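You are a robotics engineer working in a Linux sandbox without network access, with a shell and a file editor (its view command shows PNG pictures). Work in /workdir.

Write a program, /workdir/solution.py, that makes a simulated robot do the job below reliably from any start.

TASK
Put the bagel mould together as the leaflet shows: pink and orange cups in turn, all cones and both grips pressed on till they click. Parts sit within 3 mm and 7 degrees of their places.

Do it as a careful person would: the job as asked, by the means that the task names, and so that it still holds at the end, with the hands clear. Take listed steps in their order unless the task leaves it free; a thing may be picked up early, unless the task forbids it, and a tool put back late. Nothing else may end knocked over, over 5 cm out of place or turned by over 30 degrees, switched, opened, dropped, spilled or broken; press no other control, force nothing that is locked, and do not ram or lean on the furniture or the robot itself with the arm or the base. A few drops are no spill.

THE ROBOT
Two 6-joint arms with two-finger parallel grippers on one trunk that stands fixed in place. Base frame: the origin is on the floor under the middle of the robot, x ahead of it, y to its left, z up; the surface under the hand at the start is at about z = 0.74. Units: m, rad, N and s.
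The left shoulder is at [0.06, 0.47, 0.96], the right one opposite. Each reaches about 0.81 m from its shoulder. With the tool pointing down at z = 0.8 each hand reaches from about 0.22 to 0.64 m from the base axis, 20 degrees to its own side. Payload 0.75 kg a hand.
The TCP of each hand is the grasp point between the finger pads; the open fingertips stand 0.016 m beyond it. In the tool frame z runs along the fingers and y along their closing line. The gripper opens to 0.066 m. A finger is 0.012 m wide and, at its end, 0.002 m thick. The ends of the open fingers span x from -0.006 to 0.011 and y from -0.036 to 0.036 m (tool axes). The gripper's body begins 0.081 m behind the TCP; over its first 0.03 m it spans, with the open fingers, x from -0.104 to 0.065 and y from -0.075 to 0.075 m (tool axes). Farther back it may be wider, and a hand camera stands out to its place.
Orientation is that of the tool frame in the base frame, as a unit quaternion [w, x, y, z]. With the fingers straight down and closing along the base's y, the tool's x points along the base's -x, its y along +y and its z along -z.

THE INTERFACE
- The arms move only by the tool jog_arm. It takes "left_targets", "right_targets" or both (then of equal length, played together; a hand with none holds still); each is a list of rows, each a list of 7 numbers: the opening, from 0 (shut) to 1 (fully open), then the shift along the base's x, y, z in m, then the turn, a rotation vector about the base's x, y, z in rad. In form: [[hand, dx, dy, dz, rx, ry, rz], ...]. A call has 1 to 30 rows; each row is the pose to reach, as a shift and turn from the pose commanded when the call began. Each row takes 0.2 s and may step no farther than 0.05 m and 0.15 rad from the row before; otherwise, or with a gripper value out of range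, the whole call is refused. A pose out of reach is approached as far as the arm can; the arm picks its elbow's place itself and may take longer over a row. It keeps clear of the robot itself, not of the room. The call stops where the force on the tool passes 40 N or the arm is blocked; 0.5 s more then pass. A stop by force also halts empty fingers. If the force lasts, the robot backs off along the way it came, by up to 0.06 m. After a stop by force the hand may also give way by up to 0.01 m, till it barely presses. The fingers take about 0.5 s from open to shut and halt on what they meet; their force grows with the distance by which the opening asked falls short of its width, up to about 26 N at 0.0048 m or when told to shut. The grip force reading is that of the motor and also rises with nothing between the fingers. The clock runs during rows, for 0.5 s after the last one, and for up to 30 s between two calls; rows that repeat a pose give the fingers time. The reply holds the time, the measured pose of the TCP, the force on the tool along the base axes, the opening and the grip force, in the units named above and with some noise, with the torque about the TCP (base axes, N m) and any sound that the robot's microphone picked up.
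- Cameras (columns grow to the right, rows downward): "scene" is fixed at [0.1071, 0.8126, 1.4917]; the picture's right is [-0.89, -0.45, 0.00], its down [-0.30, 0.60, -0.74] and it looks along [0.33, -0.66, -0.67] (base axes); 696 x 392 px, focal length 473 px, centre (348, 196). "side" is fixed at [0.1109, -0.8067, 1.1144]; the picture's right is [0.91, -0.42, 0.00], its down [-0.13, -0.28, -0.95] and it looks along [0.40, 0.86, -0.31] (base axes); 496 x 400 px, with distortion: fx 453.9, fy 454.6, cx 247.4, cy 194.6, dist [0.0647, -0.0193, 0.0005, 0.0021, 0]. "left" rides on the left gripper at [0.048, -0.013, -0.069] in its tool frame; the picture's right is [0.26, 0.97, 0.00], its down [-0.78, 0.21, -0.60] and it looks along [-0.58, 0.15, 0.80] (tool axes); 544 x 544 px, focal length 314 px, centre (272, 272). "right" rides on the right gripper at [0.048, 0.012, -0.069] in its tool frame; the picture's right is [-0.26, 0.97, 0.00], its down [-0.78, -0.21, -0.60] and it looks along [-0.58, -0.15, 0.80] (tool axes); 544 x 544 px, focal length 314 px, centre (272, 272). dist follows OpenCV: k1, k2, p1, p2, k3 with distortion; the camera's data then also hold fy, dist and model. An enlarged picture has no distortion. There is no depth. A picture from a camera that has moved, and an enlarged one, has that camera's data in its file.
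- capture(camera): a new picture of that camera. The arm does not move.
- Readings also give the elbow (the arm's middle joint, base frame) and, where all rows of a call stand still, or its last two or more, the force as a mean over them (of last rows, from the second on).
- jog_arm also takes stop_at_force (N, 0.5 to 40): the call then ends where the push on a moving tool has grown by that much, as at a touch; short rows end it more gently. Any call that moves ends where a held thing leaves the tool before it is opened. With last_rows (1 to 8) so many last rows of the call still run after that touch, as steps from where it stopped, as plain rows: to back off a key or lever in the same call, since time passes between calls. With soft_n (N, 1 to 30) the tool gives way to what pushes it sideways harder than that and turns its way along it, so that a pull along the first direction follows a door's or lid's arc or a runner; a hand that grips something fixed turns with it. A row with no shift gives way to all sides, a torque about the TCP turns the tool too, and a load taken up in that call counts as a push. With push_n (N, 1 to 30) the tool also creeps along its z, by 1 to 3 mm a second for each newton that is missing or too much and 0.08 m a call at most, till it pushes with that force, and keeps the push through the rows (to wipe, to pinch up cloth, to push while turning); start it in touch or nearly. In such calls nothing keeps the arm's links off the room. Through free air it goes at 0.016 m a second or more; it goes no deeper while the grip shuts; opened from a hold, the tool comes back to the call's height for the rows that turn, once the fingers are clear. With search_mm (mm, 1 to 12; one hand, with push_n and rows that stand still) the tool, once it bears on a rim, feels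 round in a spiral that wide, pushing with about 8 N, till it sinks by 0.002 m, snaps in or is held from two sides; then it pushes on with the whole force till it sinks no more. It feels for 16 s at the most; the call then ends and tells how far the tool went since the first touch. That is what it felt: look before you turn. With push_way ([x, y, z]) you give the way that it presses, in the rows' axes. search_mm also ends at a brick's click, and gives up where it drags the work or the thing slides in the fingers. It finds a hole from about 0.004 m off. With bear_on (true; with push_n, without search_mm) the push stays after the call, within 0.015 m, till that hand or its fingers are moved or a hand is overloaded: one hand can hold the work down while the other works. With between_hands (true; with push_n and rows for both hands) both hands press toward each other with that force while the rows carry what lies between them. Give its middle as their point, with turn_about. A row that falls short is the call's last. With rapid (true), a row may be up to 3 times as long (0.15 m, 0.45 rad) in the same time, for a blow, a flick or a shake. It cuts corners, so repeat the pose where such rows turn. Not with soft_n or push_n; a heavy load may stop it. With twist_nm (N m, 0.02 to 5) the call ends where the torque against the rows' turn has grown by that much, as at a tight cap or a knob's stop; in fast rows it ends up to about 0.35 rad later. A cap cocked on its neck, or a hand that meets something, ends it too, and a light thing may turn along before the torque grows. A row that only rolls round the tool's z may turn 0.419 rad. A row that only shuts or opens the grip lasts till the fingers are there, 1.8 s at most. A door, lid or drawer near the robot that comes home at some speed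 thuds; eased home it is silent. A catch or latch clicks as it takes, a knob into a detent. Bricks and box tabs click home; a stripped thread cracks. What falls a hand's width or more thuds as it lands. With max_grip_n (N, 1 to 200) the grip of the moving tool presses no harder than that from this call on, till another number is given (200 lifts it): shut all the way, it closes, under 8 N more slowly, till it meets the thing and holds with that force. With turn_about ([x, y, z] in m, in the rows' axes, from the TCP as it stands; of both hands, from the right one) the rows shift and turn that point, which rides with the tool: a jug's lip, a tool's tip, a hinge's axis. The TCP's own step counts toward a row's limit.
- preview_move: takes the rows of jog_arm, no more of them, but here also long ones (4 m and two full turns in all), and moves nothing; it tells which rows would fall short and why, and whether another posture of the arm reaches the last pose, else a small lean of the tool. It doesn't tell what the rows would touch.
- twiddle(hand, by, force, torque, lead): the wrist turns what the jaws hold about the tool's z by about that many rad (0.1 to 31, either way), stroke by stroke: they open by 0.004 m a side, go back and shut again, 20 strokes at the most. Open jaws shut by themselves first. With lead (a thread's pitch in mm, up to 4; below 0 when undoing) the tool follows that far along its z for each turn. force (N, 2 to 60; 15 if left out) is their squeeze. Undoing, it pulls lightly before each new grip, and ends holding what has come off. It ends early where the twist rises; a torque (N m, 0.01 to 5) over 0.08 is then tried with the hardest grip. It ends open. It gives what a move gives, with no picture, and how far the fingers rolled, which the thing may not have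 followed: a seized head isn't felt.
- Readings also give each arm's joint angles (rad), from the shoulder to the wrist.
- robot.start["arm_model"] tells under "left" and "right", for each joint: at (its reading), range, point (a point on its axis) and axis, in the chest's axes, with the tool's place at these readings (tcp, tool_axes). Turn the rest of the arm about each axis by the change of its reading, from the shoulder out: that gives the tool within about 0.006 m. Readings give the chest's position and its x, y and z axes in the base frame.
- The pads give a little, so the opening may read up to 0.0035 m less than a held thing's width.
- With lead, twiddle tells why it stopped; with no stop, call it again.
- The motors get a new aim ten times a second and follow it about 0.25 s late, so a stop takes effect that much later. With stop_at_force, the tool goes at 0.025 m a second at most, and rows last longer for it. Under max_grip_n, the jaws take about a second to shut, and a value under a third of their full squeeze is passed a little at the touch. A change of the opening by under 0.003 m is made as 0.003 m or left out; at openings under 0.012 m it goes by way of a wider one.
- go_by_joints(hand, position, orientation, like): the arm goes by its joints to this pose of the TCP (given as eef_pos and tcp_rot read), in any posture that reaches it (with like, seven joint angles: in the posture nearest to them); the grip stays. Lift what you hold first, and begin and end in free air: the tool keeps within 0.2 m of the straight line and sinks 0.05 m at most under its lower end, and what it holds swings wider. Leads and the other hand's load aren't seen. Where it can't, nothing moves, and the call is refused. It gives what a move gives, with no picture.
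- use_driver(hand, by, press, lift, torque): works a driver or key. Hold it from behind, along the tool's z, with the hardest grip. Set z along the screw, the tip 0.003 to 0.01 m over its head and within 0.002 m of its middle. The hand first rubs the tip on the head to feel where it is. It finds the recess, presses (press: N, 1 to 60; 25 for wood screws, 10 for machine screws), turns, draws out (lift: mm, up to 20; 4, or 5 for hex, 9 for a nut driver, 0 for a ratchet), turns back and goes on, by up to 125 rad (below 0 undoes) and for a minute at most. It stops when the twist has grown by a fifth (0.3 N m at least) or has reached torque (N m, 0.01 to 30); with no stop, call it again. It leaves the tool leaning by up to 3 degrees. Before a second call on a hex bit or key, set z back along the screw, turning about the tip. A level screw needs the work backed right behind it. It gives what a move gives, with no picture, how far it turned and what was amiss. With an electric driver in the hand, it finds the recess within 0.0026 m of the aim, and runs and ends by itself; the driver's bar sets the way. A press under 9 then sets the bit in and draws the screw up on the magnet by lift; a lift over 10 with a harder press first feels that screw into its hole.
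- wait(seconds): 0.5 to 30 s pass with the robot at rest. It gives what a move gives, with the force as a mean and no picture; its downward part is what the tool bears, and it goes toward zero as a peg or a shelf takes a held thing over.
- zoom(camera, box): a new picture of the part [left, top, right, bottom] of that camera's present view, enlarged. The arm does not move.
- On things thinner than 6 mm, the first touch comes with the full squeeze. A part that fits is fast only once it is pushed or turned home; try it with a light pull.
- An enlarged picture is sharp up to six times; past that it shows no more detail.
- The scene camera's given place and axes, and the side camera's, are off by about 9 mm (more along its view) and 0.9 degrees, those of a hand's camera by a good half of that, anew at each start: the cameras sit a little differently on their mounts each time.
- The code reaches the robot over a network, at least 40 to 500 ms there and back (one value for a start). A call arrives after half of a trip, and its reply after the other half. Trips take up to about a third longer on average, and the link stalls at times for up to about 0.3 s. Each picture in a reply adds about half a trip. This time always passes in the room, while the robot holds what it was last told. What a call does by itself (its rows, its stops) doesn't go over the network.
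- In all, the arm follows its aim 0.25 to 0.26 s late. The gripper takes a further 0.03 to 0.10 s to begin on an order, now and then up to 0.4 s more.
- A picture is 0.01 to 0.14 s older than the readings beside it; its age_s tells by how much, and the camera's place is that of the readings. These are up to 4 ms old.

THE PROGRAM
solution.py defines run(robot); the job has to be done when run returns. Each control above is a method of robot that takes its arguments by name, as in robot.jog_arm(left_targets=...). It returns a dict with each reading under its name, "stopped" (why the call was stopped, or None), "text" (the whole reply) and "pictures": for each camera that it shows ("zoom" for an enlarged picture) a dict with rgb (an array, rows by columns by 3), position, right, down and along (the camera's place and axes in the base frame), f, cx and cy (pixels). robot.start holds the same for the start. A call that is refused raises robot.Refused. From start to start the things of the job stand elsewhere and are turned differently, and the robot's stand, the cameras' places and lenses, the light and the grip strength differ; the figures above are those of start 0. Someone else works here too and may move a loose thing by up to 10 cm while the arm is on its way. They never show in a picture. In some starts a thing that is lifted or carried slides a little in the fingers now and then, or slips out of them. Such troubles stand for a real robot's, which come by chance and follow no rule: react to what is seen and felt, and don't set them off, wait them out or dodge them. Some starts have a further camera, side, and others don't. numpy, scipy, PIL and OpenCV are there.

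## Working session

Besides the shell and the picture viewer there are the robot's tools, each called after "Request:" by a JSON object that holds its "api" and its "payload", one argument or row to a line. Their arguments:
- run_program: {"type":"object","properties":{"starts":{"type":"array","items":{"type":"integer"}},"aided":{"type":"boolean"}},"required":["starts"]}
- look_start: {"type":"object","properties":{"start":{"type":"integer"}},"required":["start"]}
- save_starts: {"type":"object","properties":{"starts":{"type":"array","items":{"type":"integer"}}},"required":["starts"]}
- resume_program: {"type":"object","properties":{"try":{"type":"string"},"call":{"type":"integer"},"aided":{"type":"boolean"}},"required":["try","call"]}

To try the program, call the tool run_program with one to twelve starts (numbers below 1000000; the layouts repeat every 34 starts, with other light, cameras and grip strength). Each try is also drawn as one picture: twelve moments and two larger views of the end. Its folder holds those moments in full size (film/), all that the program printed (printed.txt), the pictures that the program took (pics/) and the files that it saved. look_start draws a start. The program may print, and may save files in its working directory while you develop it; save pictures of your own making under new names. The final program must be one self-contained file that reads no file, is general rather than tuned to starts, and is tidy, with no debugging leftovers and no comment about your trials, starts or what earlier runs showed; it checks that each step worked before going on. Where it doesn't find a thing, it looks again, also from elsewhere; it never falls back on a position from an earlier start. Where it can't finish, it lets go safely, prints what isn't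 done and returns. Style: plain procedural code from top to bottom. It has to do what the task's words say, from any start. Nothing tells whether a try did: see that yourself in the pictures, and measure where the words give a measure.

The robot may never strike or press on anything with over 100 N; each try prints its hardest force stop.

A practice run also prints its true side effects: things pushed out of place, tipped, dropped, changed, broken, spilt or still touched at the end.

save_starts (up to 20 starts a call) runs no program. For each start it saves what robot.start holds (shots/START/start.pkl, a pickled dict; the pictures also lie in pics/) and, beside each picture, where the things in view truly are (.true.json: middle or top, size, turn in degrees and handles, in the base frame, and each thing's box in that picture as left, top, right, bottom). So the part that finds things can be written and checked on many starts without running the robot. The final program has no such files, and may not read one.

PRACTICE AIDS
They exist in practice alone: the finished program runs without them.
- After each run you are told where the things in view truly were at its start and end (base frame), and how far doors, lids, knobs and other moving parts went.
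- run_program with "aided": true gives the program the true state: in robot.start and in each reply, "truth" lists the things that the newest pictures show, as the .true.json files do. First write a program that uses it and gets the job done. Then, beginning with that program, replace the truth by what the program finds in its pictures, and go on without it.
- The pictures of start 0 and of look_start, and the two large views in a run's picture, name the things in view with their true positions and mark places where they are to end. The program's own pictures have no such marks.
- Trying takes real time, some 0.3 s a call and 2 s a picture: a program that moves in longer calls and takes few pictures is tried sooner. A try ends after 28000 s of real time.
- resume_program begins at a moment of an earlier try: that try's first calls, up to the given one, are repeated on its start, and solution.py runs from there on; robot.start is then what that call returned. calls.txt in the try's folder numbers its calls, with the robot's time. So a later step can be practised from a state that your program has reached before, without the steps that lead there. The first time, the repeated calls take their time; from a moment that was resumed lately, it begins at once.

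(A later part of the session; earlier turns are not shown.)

```bash
cd /workdir/dev; ls; wc -l p*.py; cat p3_find.py
```

```text
a3.py
a4.py
a5.py
a6.py
a7.py
an1.py
an2.py
att.py
bak
base.py
bias.py
build.sh
c7.pkl
c7.py
cal.pkl
cal2.pkl
devtools.py
drop.py
dropcfg.py
e1.py
e2.py
e3.py
e4.py
e5.py
efit.py
equiv.py
ev.py
f0.py
f1.py
f2.py
f3.py
f4.py
f5.py
feas.py
feas2.py
ffit.py
fing.pkl
g1.py
g10.py
g2.py
g3.py
g4.py
g5.py
g6.py
g7.py
g8.py
g9.py
guard.py
h1.py
h10.py
h2.py
h3.py
h4.py
h5.py
h6.py
h7.py
h8.py
h9.py
kin.py
lab.py
mkfinal.py
mock.py
mont.py
notes.py
old_p1.py
p1_arm.py
p2_see.py
p3_find.py
p4_plan.py
p5_job.py
replay.py
ribtest.py
sim.py
st1.py
subset.py
t1.py
t2.py
t3.py
t4.py
t5.py
t6.py
tidy1.py
unused.py
util.py
x1.py
x10.py
x11.py
x12.py
x13.py
x14.py
x15.py
x16.py
x2.py
x3.py
x4.py
x5.py
x6.py
x7.py
x8.py
x9.py
y1.py
y2.py
y3.py
y4.py
y5.py
  251 p1_arm.py
  391 p2_see.py
  250 p3_find.py
  481 p4_plan.py
  471 p5_job.py
 1844 total


# ---------------------------------------------------------------- finding things

# By how much a part's patch is shrunk to part it from its neighbours, and the least and most area that is left.
PATCH = {"cup": (0.014, 4e-4, 4e-3), "cone": (0.002, 1e-4, 1.2e-3), "grip": (0.004, 3e-4, 2.5e-3)}


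def largest_patch(mask, radius):
    patches = cv2.morphologyEx(mask.astype(np.uint8), cv2.MORPH_OPEN, disc(radius))
    count, labels, stats, _ = cv2.connectedComponentsWithStats(patches)
    return (labels == 1 + stats[1:, cv2.CC_STAT_AREA].argmax()).astype(np.uint8) if count > 1 else patches


def map_room(views):
    """Maps the table's top, and the leaflet as a steep slope that begins at its foot."""
    bare, bright = np.zeros((2,) + GRID.shape[:2])
    for view in views:
        light = over_table(view, "frame")
        green = greenness(cv2.blur(view["rgb"].astype(np.float32), (5, 5))) > 0.5 * greenness(table_colour(view))
        bare += from_above(view, np.where(green & (abs(light) < 0.6), 1.0, -0.5), TABLE, 12)
        white = (light > 0.6) & (feature(view, "red") < RED) & (things_mask(view, [world["frame"]], 8) == 0)
        bright += from_above(view, np.where(white, 1.0, -0.5), TABLE, 12)
    top = largest_patch(bare > 0, 0.012)
    world["table"] = cv2.fillConvexPoly(top, cv2.convexHull(cv2.findNonZero(top)), 1)
    leaflet = largest_patch((bright > 0) & (GRID[..., 0] > 0.55) & (world["table"] > 0), 0.012)
    depth = np.cumsum(np.maximum.accumulate(leaflet, axis=1), axis=1) * CELL
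    slope = (TABLE + np.minimum(3.0 * depth, 0.3)).astype(np.float32)
    world["room"] = np.maximum(cv2.dilate(slope, disc(0.012)), ROBOT_STAND)


def placed_parts():
    return [seat["part"] for seat in world["seats"] if seat["part"] is not None]


def part_mask(view, shape):
    red = feature(view, "red") > RED
    if shape == "cone":
        cups = cv2.dilate(red.astype(np.uint8), np.ones((5, 5)))
        others = things_mask(view, [world["frame"]] + placed_parts(), 5) | cups
        return (over_table(view, shape) > 0.6) & (others == 0)
    return red if shape == "cup" else feature(view, "teal") > TEAL


def blobs(view, mask, shape):
    """The middle and the bearing of each patch on the table that is about as large as such a part."""
    shrink, least, most = PATCH[shape]
    plan = (from_above(view, mask, TABLE + 0.012, 2) > 0.5).astype(np.uint8)
    plan = cv2.erode(cv2.morphologyEx(plan, cv2.MORPH_CLOSE, disc(shrink / 3)), disc(shrink))
    _, labels, stats, _ = cv2.connectedComponentsWithStats(plan)
    areas = stats[:, cv2.CC_STAT_AREA] * CELL ** 2
    for label in np.flatnonzero((areas > least) & (areas < most)):
        points = GRID[labels == label]
        spot = points.mean(0)
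        on_table = height_under(world["table"], spot + lathe((0.012, 0.0))).all()
        if on_table and height_under(world["room"], spot) < TABLE + 0.05:
            yield spot, bearing(np.linalg.eigh(np.cov(points[:, :2].T))[1][:, 1])


def spans_for(view, pose, slack):
    """Search widths in pixels, from this many metres down to the finest."""
    return np.round(np.geomspace(np.clip(slack * view["f"] / pose[0][2], 3, 30), 2, 5))


def fit_part(view, shape, pose, spread, slack, hidden, axes=np.eye(3), pieces=None, start=None):
    """Fits a part's outline near a pose; spread tells how far it may be off, along and about the axes."""
    camera, pivot = camera_pose(view), MIDDLE[shape] * pose[1][:, 2]

    def moved(x):
        turned = turn(axes @ x[3:])
        return pose[0] + axes @ x[:3] + pivot - turned @ pivot, turned @ pose[1]

    layer = feature(view, shape), hidden, lambda seen: silhouette(view, seen, pieces or SOLIDS[shape])
    spans = spans_for(view, seen_from(camera, pose), slack)
    fit = fit_outline(view, [layer], lambda x: seen_from(camera, moved(x)), spread, spans, start)
    return dict(fit, pose=moved(fit["x"]))


def on_frame(point, margin):
    x, y, _ = abs((point - world["frame"]["pose"][0]) @ world["frame"]["pose"][1]) - margin
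    return any(x < piece[:, 0].max() and y < piece[:, 1].max() for piece in SOLIDS["frame"])


def fit_askew(view, shape, spot, yaw):
    """Fits a part that may lie at any height and tilt on the frame."""
    hidden, pixel = things_mask(view, placed_parts() + in_hand(view), 2), base_pixels(view, spot + (TABLE + 0.012) * UP)
    poses = [resting(shape, on_level(view, pixel, level + MIDDLE[shape])[0], about_z(yaw), level)
             for level in TABLE + np.array([0.004, 0.016, 0.028])]
    fits = [fit_part(view, shape, pose, [0.006, 0.006, 0.005, 0.15, 0.15, 0.2], 0.008, hidden) for pose in poses]
    note("askew", shape, *[v for fit in fits for v in (fit["pose"][0] * 1000, fit["x"][3:] * 1000, fit["share"], fit["sight"])])
    return max(fits, key=lambda fit: fit["share"])


def find_parts(view, shape, mask):
    """The loose parts of one shape in this picture: at rest on the table, or askew on the frame."""
    hidden, found = things_mask(view, in_hand(view)), []
    for spot, yaw in blobs(view, mask, shape):
        if any(length(spot[:2] - middle(part)[:2]) < 0.025 for part in placed_parts()):
            continue
        attitudes = [about_z(yaw)] + ([about_z(yaw) @ LYING, about_z(yaw + np.pi) @ LYING] if shape == "cone" else [])
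        fits = [fit_part(view, shape, resting(shape, spot, axes), [0.006, 0.006, 0.002, 1e-4, 1e-4, 0.3], 0.005, hidden)
                for axes in attitudes]
        fit = max(fits, key=lambda fit: fit["share"])
        if shape != "cone" and on_frame(spot, 0.025) and (fit["share"] < 0.85 or on_frame(spot, 0.0)):
            fit = max([fit, fit_askew(view, shape, spot, yaw)], key=lambda fit: fit["share"])
        if fit["share"] > 0.5 and fit["sight"] > 0.55:
            part = {"kind": shape, "pose": fit["pose"], "view": view["number"],
                    "merit": fit["share"] * fit["sight"] - 0.6 * length(spot + TABLE * UP - camera_pose(view)[0])}
            if shape == "cup":
                inside = base_pixels(view, lathe((0.02, 0.02)) + fit["pose"][0])
                _, g, b = np.median(sample(view["rgb"], inside[None])[0], axis=0)
                part["kind"] = "pink" if b > 0.85 * g else "orange"
            found.append(part)
    return found


def forget(part):
    world["parts"] = [other for other in world["parts"] if other is not part]


def note_parts(view, wanted=None):
    """Brings the list of loose parts up to date with a picture; the wanted one always takes the new pose."""
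    hidden = things_mask(view, [world["frame"]] + placed_parts() + in_hand(view), 10).astype(np.float32)
    for shape in MIDDLE:
        mask = part_mask(view, shape) & (things_mask(view, in_hand(view), 8) == 0)
        for part in [part for part in world["parts"] if SHAPE[part["kind"]] == shape]:
            spots = base_pixels(view, middle(part) + lathe((0.003, 0.0), (0.008, 0.0)))
            if not sample(hidden, spots, 1.0).any() and not sample(mask.astype(np.float32), spots).any():
                forget(part)
        for new in find_parts(view, shape, mask):
            old = next((part for part in world["parts"] if SHAPE[part["kind"]] == shape
                        and length(middle(part)[:2] - middle(new)[:2]) < (0.02 if shape == "cone" else 0.03)), None)
            if old is None:
                world["parts"].append(dict(new, failures=[]))
            elif old is wanted or new["merit"] > old["merit"]:
                old.update(new)


def seat_pose(seat):
    return carried(world["frame"]["pose"], (seat["place"], seat["axes"]))


def shift_frame(pose):
    """Notes a new pose of the frame; what sits in it goes along."""
    for part in placed_parts():
        part["pose"] = carried(pose, seen_from(world["frame"]["pose"], part["pose"]))
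    world["frame"]["pose"] = pose


def note_frame(view):
    """Finds the frame anew in a picture from above. False if it does not show."""
    old = world["frame"]["pose"]
    sighted = sight_frame(view, old, 0.25) or spot_frame(view, 0.25)
    if sighted is None:
        return False
    place, axes = level_pose(carried(camera_pose(view), sighted))
    shift_frame((place, axes if axes[:, 0] @ old[1][:, 0] > 0 else axes @ about_z(np.pi)))
    return True


def in_hand(view):
    """The held part, as a list of none or one."""
    arm, tool = arms[view["hand"]], tool_pose(view["hand"], view["q"])
    return [] if arm["held"] is None else [dict(arm["held"], pose=carried(tool, arm["hold"]))]


def track_frame(view, pivot):
    """Refits the frame's pose close up, as it shows around the pivot. False if it is not there."""
    camera, (place, axes) = camera_pose(view), level_pose(world["frame"]["pose"])

    def moved(x):
        return pivot + x[:3] + turn(x[3:]) @ (place - pivot), turn(x[3:]) @ axes

    lines = frame_lines(seen_from(camera, (place, axes)))
    lines = lines[length(lines[:, 0] @ axes.T + place - pivot) < 0.16]
    parts = world["parts"] + placed_parts() + in_hand(view)
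    layers = [(feature(view, "frame"), things_mask(view, parts, 6), lambda _: lines)]
    cups = [seat["part"] for seat in world["seats"] if seat["part"] is not None and SHAPE[seat["kind"]] == "cup"]
    near = [piece + seat["place"] for seat in world["seats"] for piece in CUP_TOP
            if any(seat["part"] is cup for cup in cups) and length(seat_pose(seat)[0] - pivot) < 0.14]
    if near:
        others = [part for part in parts if not any(part is cup for cup in cups)]
        rims = silhouette(view, seen_from(camera, (place, axes)), near, 36)
        layers.append((feature(view, "cup"), things_mask(view, others, 6), lambda _: rims))
    spread = [0.005, 0.005, 0.002, 0.005, 0.005, 0.03]
    fit = fit_outline(view, layers, lambda x: seen_from(camera, moved(x)), spread, (18, 11, 6, 4, 3, 2))
    note("frame", fit["x"] * 1000, fit["share"], fit["count"])
    if fit["share"] < 0.45 or fit["count"] < 12:
        return False
    shift_frame(moved(fit["x"]))
    return True


def track_hold(view):
    """Refits how the held part sits in the fingers. False if it does not show there."""
    arm, tool, part = arms[view["hand"]], tool_pose(view["hand"], view["q"]), in_hand(view)[0]
    squash = max(0.0, 1 - (view["gap"] + 0.0007) / arm["grasp"]["style"]["width"]) * (part["kind"] != "cone")
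    shape, hidden, across = SHAPE[part["kind"]], finger_mask(view, 3), arm["hold"][1][1]
    pieces = [piece - squash * np.outer(piece @ across, across) for piece in SOLIDS[shape]]
    fit = fit_part(view, shape, part["pose"], [0.003, 0.0005, 0.002, 0.01, 0.02, 0.01], 0.005, hidden, tool[1], pieces)
    if fit["share"] < 0.8:
        tilts, swing = ((0,), [0.005, 0.01, 0.005]) if shape == "cup" else ((0, -0.3, 0.3), [0.04, 0.15, 0.08])
        spread = [0.005, 0.001, 0.005] + swing
        slides = [(x, 0, z, 0, tilt, 0) for x in (0, -0.005, 0.005) for z in (0, 0.006) for tilt in tilts]
        fits = [fit_part(view, shape, part["pose"], spread, 0.004, hidden, tool[1], pieces, slide) for slide in slides]
        slid = max(fits, key=lambda fit: fit["count"] * (1 - 0.3 * abs(fit["x"][4])))
        note("slid?", slid["x"] * 1000, slid["share"], slid["count"] / (fit["count"] + 0.1))
        fit = slid if slid["share"] > fit["share"] + 0.1 and slid["count"] > fit["count"] else fit
    note("hold", fit["x"] * 1000, fit["share"], fit["sight"])
    if fit["share"] < 0.4:
        return False
    arm["hold"] = seen_from(tool, fit["pose"])
    return True


def track_cup(view, seat):
    """Refits the cup that a cone's seat lies in. False if it is not there."""
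    cup = seat["cup"]["part"]
    hidden = things_mask(view, [part for part in placed_parts() if part is not cup] + in_hand(view), 3)
    spread = [0.003, 0.003, 0.0015, 0.005, 0.005, 1e-4]
    fit = fit_part(view, "cup", seat_pose(seat["cup"]), spread, 0.005, hidden, pieces=CUP_TOP)
    note("cup", fit["x"] * 1000, fit["share"], fit["sight"])
    if fit["share"] < 0.45:
        return False
    cup["pose"] = fit["pose"]
    seat["place"] = seen_from(world["frame"]["pose"], carried(fit["pose"], (CUP_FLOOR * UP, np.eye(3))))[0]
    return True


def sits_well(view, seat):
    """Whether the picture shows the seat's part in its place; None if the seat is hidden."""
    shape, pose = SHAPE[seat["kind"]], seat_pose(seat)
    if shape == "cone":
        spots = base_pixels(view, lathe((0.003, CONE_HEIGHT - 0.004)) + pose[0])
        if sample(things_mask(view, in_hand(view)).astype(np.float32), spots, 1.0).any():
            return None
        red, white = (np.median(sample(image, spots)) for image in (feature(view, "red"), over_table(view, "cone")))
        note("sits cone", red * 100, white)
        return bool(red < 0.055 and white > 0.4)
    others = [part for part in placed_parts()
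              if part is not seat["part"] and (shape == "cup" or part["kind"] != "cone")]
    hidden = things_mask(view, others + in_hand(view), 3)
    spots = base_pixels(view, solids(seat)[0] @ pose[1].T + pose[0])
    if (sample(hidden.astype(np.float32), spots, 1.0) > 0).mean() > 0.5:
        return None
    pieces, tilt = (CUP_TOP, 0.055) if shape == "cup" else (SOLIDS[shape], 0.12)
    fit = fit_part(view, shape, pose, [0.003, 0.003, 0.002, 0.06, 0.06, 0.06], 0.004, hidden, pieces=pieces)
    note("sits", shape, fit["x"] * 1000, fit["share"], fit["sight"])
    miss = fit["x"]
    return bool(fit["share"] > 0.55 and length(miss[:2]) < 0.005 and miss[2] < 0.0025 and length(miss[3:]) < tilt)
```

```bash
cd /workdir/dev; cat p5_job.py
```

```text
# ---------------------------------------------------------------- handling parts

# The most force that the fingers may use on each thing, and how far above its seat a part begins to enter.
SQUEEZE = {"cup": 8.0, "cone": 200.0, "grip": 200.0, "frame": 200.0}
ENTRY = {"cup": 0.006, "cone": 0.0085, "grip": 0.009}


def lifted(pose, height):
    return pose[0] + height * UP, pose[1]


def above(hand, pose):
    return tool_pose(hand)[0][2] - pose[0][2]


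def hover(hand, pose):
    """Goes to the place above a tool pose and takes a picture there."""
    q = joints_for(hand, *lifted(pose, HOVER), slack=0.15)
    return take_view(hand) if q is not None and travel(hand, q) else None


def lower(hand, pose, within=0.003):
    """Comes down to a tool pose. False if the hand stays farther above it than this."""
    for _ in range(2):
        if not reach(hand, [pose], 0.5):
            return False
        if above(hand, pose) < 0.003:
            break
    return above(hand, pose) < within


def rise(hand):
    pose = tool_pose(hand)
    if not reach(hand, [lifted(pose, HOVER / 3), lifted(pose, HOVER)]) and above(hand, pose) < HOVER / 2:
        drive(hand, [arms[hand]["q"] - [0, HOVER / 0.5, 0, 0, 0, 0]], 0.6)


def still_held(hand):
    """Whether the fingers hold their part; where one was lost is kept for the search."""
    arm = arms[hand]
    if arm["held"] is not None and arm["gap"] < 0.004:
        print(f"A {SHAPE[arm['held']['kind']]} slipped out of the fingers and has to be found again.")
        note("LOST", arm["gap"], tool_pose(hand)[0] * 1000)
        arm["held"], world["changed at"] = None, np.r_[tool_pose(hand)[0][:2], TABLE]
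    return arm["held"] is not None


def pinch(grasp):
    """Comes down around a thing and shuts the fingers. If they do not hold it, they open and rise again."""
    hand, style, pose = grasp["hand"], grasp["style"], grasp["pose"]
    if reach(hand, [lifted(pose, 0.017)]) and settle(hand, lifted(pose, 0.017), 0.001) and lower(hand, pose):
        note("down", pose_miss(tool_pose(hand), pose) * 1000, force(hand))
        set_gap(hand, 0.0, max_grip_n=SQUEEZE[SHAPE[grasp["part"]["kind"]]])
        note("gap", arms[hand]["gap"] * 1000)
        if 0.72 * style["width"] - 0.002 < arms[hand]["gap"] < style["width"] + 0.003 + 0.015 * abs(style["skew"]):
            return True
        set_gap(hand, style["gap"])
    note("PINCH FAILED", pose_miss(tool_pose(hand), pose) * 1000, force(hand))
    rise(hand)
    return False


def take(grasp):
    """Looks closely at a part and picks it up. False if it is not as expected, or not in the fingers."""
    hand, part, style = grasp["hand"], grasp["part"], grasp["style"]
    arm, before = arms[hand], dict(part)
    arm["opening"] = style["gap"]
    part["failures"].append((hand, style["name"]))
    view = hover(hand, grasp["pose"])
    if view is None:
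        return False
    note_parts(view, part)
    if part["view"] != view["number"]:
        note("NOT SEEN")
        forget(part)
        world["changed at"] = middle(part)
        return False
    note("seen", (middle(part) - middle(before)) * 1000, part["merit"])
    alike = [dict(other, headings=[heading]) for other in styles(part) if other["name"] == style["name"]
             for heading in other["headings"] if abs(wrap(heading - grasp["heading"])) < 0.25]
    maps = height_maps(all_but(part))
    grasp = cheapest(best_grasp(hand, part, other, maps, 0.02) for other in alike)
    if not possible(grasp) or part["kind"] != before["kind"] or part["pose"][1][:, 2] @ before["pose"][1][:, 2] < 0.9:
        note("CHANGED")
        return False
    if not pinch(grasp):
        part["merit"] = 0.4
        return False
    forget(part)
    offset = (grasp["pose"][0] - tool_pose(hand)[0]) @ grasp["pose"][1] * [1, 0, 1]
    arm["held"], arm["hold"], arm["grasp"] = part, (grasp["hold"][0] + offset, grasp["hold"][1]), grasp
    rise(hand)
    return still_held(hand)


def let_go(hand):
    """Opens the fingers a little and leaves upward. Returns the part, with the pose in which it was left."""
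    arm = arms[hand]
    part, arm["held"] = arm["held"], None
    part.update(pose=carried(tool_pose(hand), arm["hold"]), merit=0.7)
    set_gap(hand, release_gap(arm["grasp"]))
    rise(hand)
    return part


def held_grasp(hand):
    return dict(arms[hand]["grasp"], hold=arms[hand]["hold"])


def put_down(hand, way):
    """Sets the held part on the table as planned, or else on another free place."""
    arm, part, tried = arms[hand], arms[hand]["held"], []
    track_hold(take_view(hand))
    for _ in range(8):
        grasp, maps, room = held_grasp(hand), height_maps(all_but()), elbow_room(part)
        spots = free_spots(part, [hand], tool_pose(hand)[0])
        choices = [(spot, table_poses(grasp, spot, stand)) for stand in (True, False) for spot in spots]
        if way["spot"] is not None:
            any_spin = way["stand"] and part["kind"] != "grip"
            choices.insert(0, (way["spot"], table_poses(grasp, way["spot"], True) if any_spin else [way["goal"]]))
        settings = (dict(best_setting(grasp, poses, maps), spot=spot) for spot, poses in choices
                    if height_under(room, spot) > 0.01 and all(length(spot - other) > 0.02 for other in tried))
        setting = next(filter(possible, settings), None)
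        if setting is None:
            break
        tried.append(setting["spot"])
        view = hover(hand, holding(arm["hold"], setting["pose"]))
        if not still_held(hand):
            return
        if view is None:
            continue
        track_hold(view)
        note_parts(view)
        pose = holding(arm["hold"], setting["pose"])
        clear = (height_under(elbow_room(part), setting["spot"]) > 0.005
                 and ease(hand, pose, release_gap(grasp), height_maps(all_but()), 0.05) < np.inf)
        down = clear and reach(hand, [lifted(pose, 0.008)]) and lower(hand, lifted(pose, -0.001), 0.008)
        note("put", clear, down, pose_miss(tool_pose(hand), pose) * 1000, force(hand))
        if not still_held(hand):
            return
        if down:
            let_go(hand)
            if upright(part) and part["kind"] != "grip":
                part["pose"] = resting(SHAPE[part["kind"]], setting["spot"], np.eye(3))
            if way["spot"] is not None:
                part["failures"] = []
            world["parts"].append(part)
            return
        rise(hand)
    set_down_anyhow(hand)


def set_down_anyhow(hand):
    """Lowers the hand over a free place until it or its load is on the table, and lets go."""
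    note("ANYHOW")
    arm = arms[hand]
    spot = (free_spots(arm["held"], [hand], tool_pose(hand)[0]) + [tool_pose(hand)[0]])[0]
    axes = tool_axes(bearing(spot - shoulder(hand)), 0.25)
    pose = np.r_[spot[:2], TABLE - (moving_points(hand) @ axes[2]).min()], axes
    if hover(hand, pose):
        lower(hand, pose)
    let_go(hand)
    world["changed at"] = np.r_[spot[:2], TABLE]


# ---------------------------------------------------------------- mounting

def clicked(hand):
    return any(word in arms[hand]["sounds"] for word in ("snap", "click"))


def sight_seat(view, seat):
    """Measures the seat close up. False if it is not as expected."""
    found = track_frame(view, seat_pose(seat)[0])
    return track_cup(view, seat) if seat["kind"] == "cone" else found


def seated(hand, seat, spin):
    """The tool pose that has the held part in its seat, turned by spin in the frame."""
    return holding(arms[hand]["hold"], (seat_pose(seat)[0], world["frame"]["pose"][1] @ spin))


def run_up(hand, entry):
    """The pose from which the shoulder alone brings the tool down to the entry, and the held part's way there."""
    q, point = joints_for(hand, *entry, slack=0.2), arms[hand]["hold"][0]
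    if q is None:
        return lifted(entry, 0.006), UP
    start = tool_pose(hand, q - [0, 0.006 / length((entry[0] - shoulder(hand))[:2]), 0, 0, 0, 0])
    return start, start[0] - entry[0] + (start[1] - entry[1]) @ point


def thread(hand, seat, spin, aside):
    """Lines the held part up just above its seat and lowers it in. False if it catches."""
    arm, entry = arms[hand], ENTRY[SHAPE[seat["kind"]]]
    if not reach(hand, [run_up(hand, lifted(seated(hand, seat, spin), entry + 0.001))[0]]) or not still_held(hand):
        return False
    view = take_view(hand)
    if not track_hold(view) or not sight_seat(view, seat):
        return False
    goal = seated(hand, seat, spin)
    note("AIM", seat["kind"], hand, *["%.2f" % v for v in np.r_[in_hand(view)[0]["pose"][0] * 1000, seat_pose(seat)[0] * 1000, turn_of(in_hand(view)[0]["pose"][1] @ (world["frame"]["pose"][1] @ spin).T) * 1000, bearing(goal[1][:, 0]), bearing(world["frame"]["pose"][1][:, 0])]])
    start, way = run_up(hand, (goal[0] + entry * UP + aside, goal[1]))
    if not settle(hand, start, 0.0006, arm["hold"][0], way):
        return False
    for _ in range(2):
        drop = above(hand, goal) - entry + 0.0045
        if drop > 0.0015:
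            drive(hand, [arm["q"] + [0, drop / length((goal[0] - shoulder(hand))[:2]), 0, 0, 0, 0]], 0.2)
            note("in", pose_miss(tool_pose(hand), goal) * 1000, force(hand), clicked(hand))
    if above(hand, goal) > entry - 0.002:
        return False
    reach(hand, [goal], 0.3)
    note("on", pose_miss(tool_pose(hand), goal) * 1000, force(hand), clicked(hand))
    return above(hand, goal) < (0.003 if SHAPE[seat["kind"]] == "cup" else 0.007)


def press_home(hand):
    """Presses harder and harder until the part clicks."""
    for _ in range(7):
        if clicked(hand) or not lean_on(hand, 5.0):
            break
        note("press", force(hand), clicked(hand))
    return clicked(hand)


def mount(hand, seat):
    """Brings the held part to its seat and, but for a cup, presses it on till it clicks."""
    arm = arms[hand]
    for approach in range(3):
        setting = best_setting(held_grasp(hand), seat_poses(seat), seat_maps(seat), 0.02)
        if not seat_is_ready(seat) or not possible(setting):
            return
        spin = world["frame"]["pose"][1].T @ setting["pose"][1]
        view = hover(hand, seated(hand, seat, spin))
        if not still_held(hand) or view is None or not track_hold(view):
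            return
        if not sight_seat(view, seat):
            inspect()
            continue
        if ease(hand, seated(hand, seat, spin), release_gap(arm["grasp"]), seat_maps(seat), 0.05) == np.inf:
            continue
        for attempt in range(3):
            arm["sounds"] = ""
            aside = 0.0006 * approach * about_z(2.1 * attempt + approach)[:, 0]
            entered = thread(hand, seat, spin, aside)
            if not still_held(hand):
                return
            if clicked(hand) or entered and (SHAPE[seat["kind"]] == "cup" or press_home(hand)):
                drive(hand, [arm["q"] - [0, 0.0002, 0, 0, 0, 0]])
                seat["part"] = dict(let_go(hand), pose=seat_pose(seat))
                view = take_view(hand)
                track_frame(view, seat_pose(seat)[0])
                if sits_well(view, seat) is False:
                    inspect()
                return
        rise(hand)


# ---------------------------------------------------------------- keeping track

def get_ready(robot):
    link["robot"] = robot
    world.update({"parts": [], "seats": [], "frame": {"kind": "frame", "pose": None}, "room": ROBOT_STAND,
                  "reserved": np.zeros(GRID.shape[:2], np.uint8), "changed at": None})
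    for hand in SIDE:
        arms[hand] = {"offsets": np.zeros(6), "base": np.zeros(3), "camera": (MOUNT_PLACE[hand], MOUNT_AXES[hand]),
                      "opening": FULL_GAP, "held": None, "sounds": "", "surveys": 0}
    take_readings(robot.start)
    for arm in arms.values():
        arm["aim"] = arm["q"]


def calibrate():
    """Surveys the table and calibrates both arms against the frame. False if the pictures do not agree."""
    views, closer, sightings = [], [], []
    for hand in ("right", "left"):
        own = list(overviews(hand))
        if len(own) < 2 or calibrate_camera(own) < 0.4:
            return False
        views += own
    for view in views:
        sighted = spot_frame(view, 0.55)
        if sighted is not None:
            sightings.append((view, sighted))
            world["frame"]["pose"] = level_pose(carried(camera_pose(view), sighted))
    if not sightings:
        return False
    calibrate_arms(sightings)
    map_room(views)
    for hand in ("left", "right"):
        closer += frame_views(hand, 4)
    for view in closer:
        sighted = sight_frame(view, world["frame"]["pose"], 0.38) or spot_frame(view, 0.55)
        sightings += [] if sighted is None else [(view, sighted)]
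    misses = calibrate_arms(sightings)
    note("calibration", misses, len(closer), world["frame"]["pose"][0] * 1000)
    if (misses > 10).sum() > 1 or any(sum(view["hand"] == hand for view, _ in sightings) < 3 for hand in SIDE):
        return False
    map_room(views)
    for view in views + closer:
        note_parts(view)
    return True


def lay_out_seats():
    """The seats in the leaflet's order; the row nearer the robot is pink, orange, pink."""
    axes = world["frame"]["pose"][1]
    holes = sorted(HOLES, key=lambda hole: -(axes @ hole)[0])
    cups = [{"kind": "pink" if ((axes @ (hole * [0, 1, 0]))[0] < 0) == (hole[0] != 0) else "orange",
             "place": hole - FLANGE * UP, "axes": np.eye(3)} for hole in holes]
    cones = [{"kind": "cone", "place": cup["place"] + CUP_FLOOR * UP, "axes": np.eye(3), "cup": cup} for cup in cups]
    grips = [{"kind": "grip", "place": rib, "axes": about_z(np.pi / 2)} for rib in RIBS]
    world["seats"] = sorted(cups, key=lambda cup: cup["kind"] != "pink") + cones + grips
    for seat in world["seats"]:
        seat.update(part=None, tries=0)


def seat_is_ready(seat):
    return seat["part"] is None and (seat["kind"] != "cone" or seat["cup"]["part"] is not None)


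def open_seats():
    return [seat for seat in world["seats"] if seat_is_ready(seat) and seat["tries"] < 12]


def loose_parts(*kinds):
    """The surest of the known loose parts, no more of a kind than can be left."""
    parts = sorted(world["parts"], key=lambda part: -part["merit"])
    return [part for kind in kinds for part in [part for part in parts if part["kind"] == kind][:missing().count(kind)]]


def missing():
    return [seat["kind"] for seat in world["seats"] if seat["part"] is None]


def all_known():
    return sum(part["merit"] > 0.35 for part in loose_parts(*KINDS)) == len(missing())


def search(point):
    """Looks for missing parts, first around this place."""
    note("SEARCH", point * 1000)
    for view in looks_at(point):
        if length(point - world["frame"]["pose"][0]) < 0.25:
            note_frame(view)
        note_parts(view)
        if all_known():
            return


def inspect():
    """Finds the frame again and looks at all that was mounted. A seat that never shows its part counts as empty."""
    note("INSPECT")
    doubted = [(seat, []) for seat in world["seats"] if seat["part"] is not None]
    for view in looks_at(world["frame"]["pose"][0]):
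        if note_frame(view):
            doubted = [(seat, verdicts + [sits_well(view, seat)]) for seat, verdicts in doubted]
            doubted = [(seat, verdicts) for seat, verdicts in doubted if True not in verdicts]
            if all(verdicts.count(False) >= 3 for _, verdicts in doubted):
                break
    for seat, verdicts in doubted:
        if verdicts.count(False) >= 2:
            note("EMPTY", seat["kind"])
            seat["part"], world["changed at"] = None, seat_pose(seat)[0]


# ---------------------------------------------------------------- the job

# After this many seconds no new step is begun.
PATIENCE = 3600.0


def carry_out(way, seat=None):
    """Takes a part, and mounts it or sets it down elsewhere."""
    note("PLAN", way["part"]["kind"], way["hand"], middle(way["part"])[:2] * 1000, str(way["style"]["name"]), way["cost"],
         *(("mount", seat_pose(seat)[0][:2] * 1000) if way["spot"] is None else ("stand" if way["stand"] else "lay", way["spot"][:2] * 1000)))
    if take(way) and way["spot"] is None:
        mount(way["hand"], seat)
    if still_held(way["hand"]):
        put_down(way["hand"], way)
    point, world["changed at"] = world["changed at"], None
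    if point is not None and not all_known():
        search(point)


def drag_frame(way):
    """Pinches the frame and slides it over the table to its new place."""
    hand = way["hand"]
    note("DRAG", hand, pose_miss(world["frame"]["pose"], way["goal"]) * 1000, way["style"]["lean"], way["cost"])
    arms[hand]["opening"] = way["style"]["gap"]
    view = hover(hand, way["pose"])
    seen = view is not None and track_frame(view, way["part"]["pose"][0])
    if seen and pinch(dict(way, pose=holding(way["hold"], world["frame"]["pose"]))):
        hold = seen_from(tool_pose(hand), world["frame"]["pose"])
        reach(hand, [lifted(holding(hold, pose), 0.001) for pose in frame_path(way["goal"])[1:]], 0.3)
        note("dragged", pose_miss(carried(tool_pose(hand), hold), way["goal"]) * 1000, force(hand))
        shift_frame(level_pose(carried(tool_pose(hand), hold)))
        set_gap(hand, way["style"]["gap"])
        rise(hand)
    inspect()


def make_room(limit):
    """Fetches the parts that the filled mould would hem in, and slides the frame to where all seats are in reach."""
    for _ in range(12):
        parts = loose_parts(*KINDS)
        hemmed = [part for part in parts if hindrance(world["frame"]["pose"], part) > 6]
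        drag = NO_WAY if within_reach(world["frame"]["pose"], limit) and not hemmed else plan_drag(hemmed)
        path = frame_path(drag["goal"]) if possible(drag) else []
        swept = tops_of([{"kind": "frame", "pose": pose} for pose in path], 0.006)
        in_way = [part for part in parts if ((tops_of([part], 0.002) > TABLE) & (swept > TABLE)).any()]
        later = mould_at(drag.get("goal", world["frame"]["pose"]))
        world["reserved"] = (np.maximum(cv2.dilate(swept, disc(0.02)), tops_of(later, 0.02)) > TABLE).astype(np.uint8)
        maps = height_maps(later)
        awkward = in_way + [part for part in parts
                            if cheapest(grasps(part, maps))["cost"] > 3.0 and part.get("moves", 0) < 3]
        way = first_way(plan_aside, awkward) or first_way(plan_unblocking, awkward)
        if way is not None:
            way["part"]["moves"] = way["part"].get("moves", 0) + 1
            carry_out(way)
        elif path:
            drag_frame(drag)
            limit += 0.3
        else:
            break
    world["reserved"][:] = 0


def work_toward(seat):
    """Does the next step for a seat or, where there is none, removes what hinders."""
    seat["tries"] += 1
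    parts = loose_parts(seat["kind"])
    strays = [part for part in loose_parts(*KINDS) if on_frame(middle(part), 0.0)]
    way = first_way(plan_aside, strays) or plan_step(seat, parts)
    if not possible(way):
        way = first_way(plan_unblocking, parts) or NO_WAY
    if possible(way):
        carry_out(way, seat)
        world["reserved"][:] = 0
        return
    note("NO WAY", seat["kind"], len(parts))
    seat["tries"] += 2
    for part in parts:
        forget(part)
    search(middle(parts[0]) if parts else world["frame"]["pose"][0])
    make_room(2.0)


def run(robot):
    get_ready(robot)
    if not any(calibrate() for _ in range(3)):
        print("Not done: the mould's frame was not found, so nothing was mounted.")
        return
    lay_out_seats()
    if not all_known():
        search(world["frame"]["pose"][0])
    make_room(0.9)
    while link["time"] < PATIENCE:
        if not open_seats():
            inspect()
        if not open_seats():
            break
        work_toward(open_seats()[0])
    for hand in SIDE:
        park(hand)
    if missing():
        print("Not done: these seats are empty: " + ", ".join(missing()) + ".")
    else:
        print("The mould is complete.")
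```

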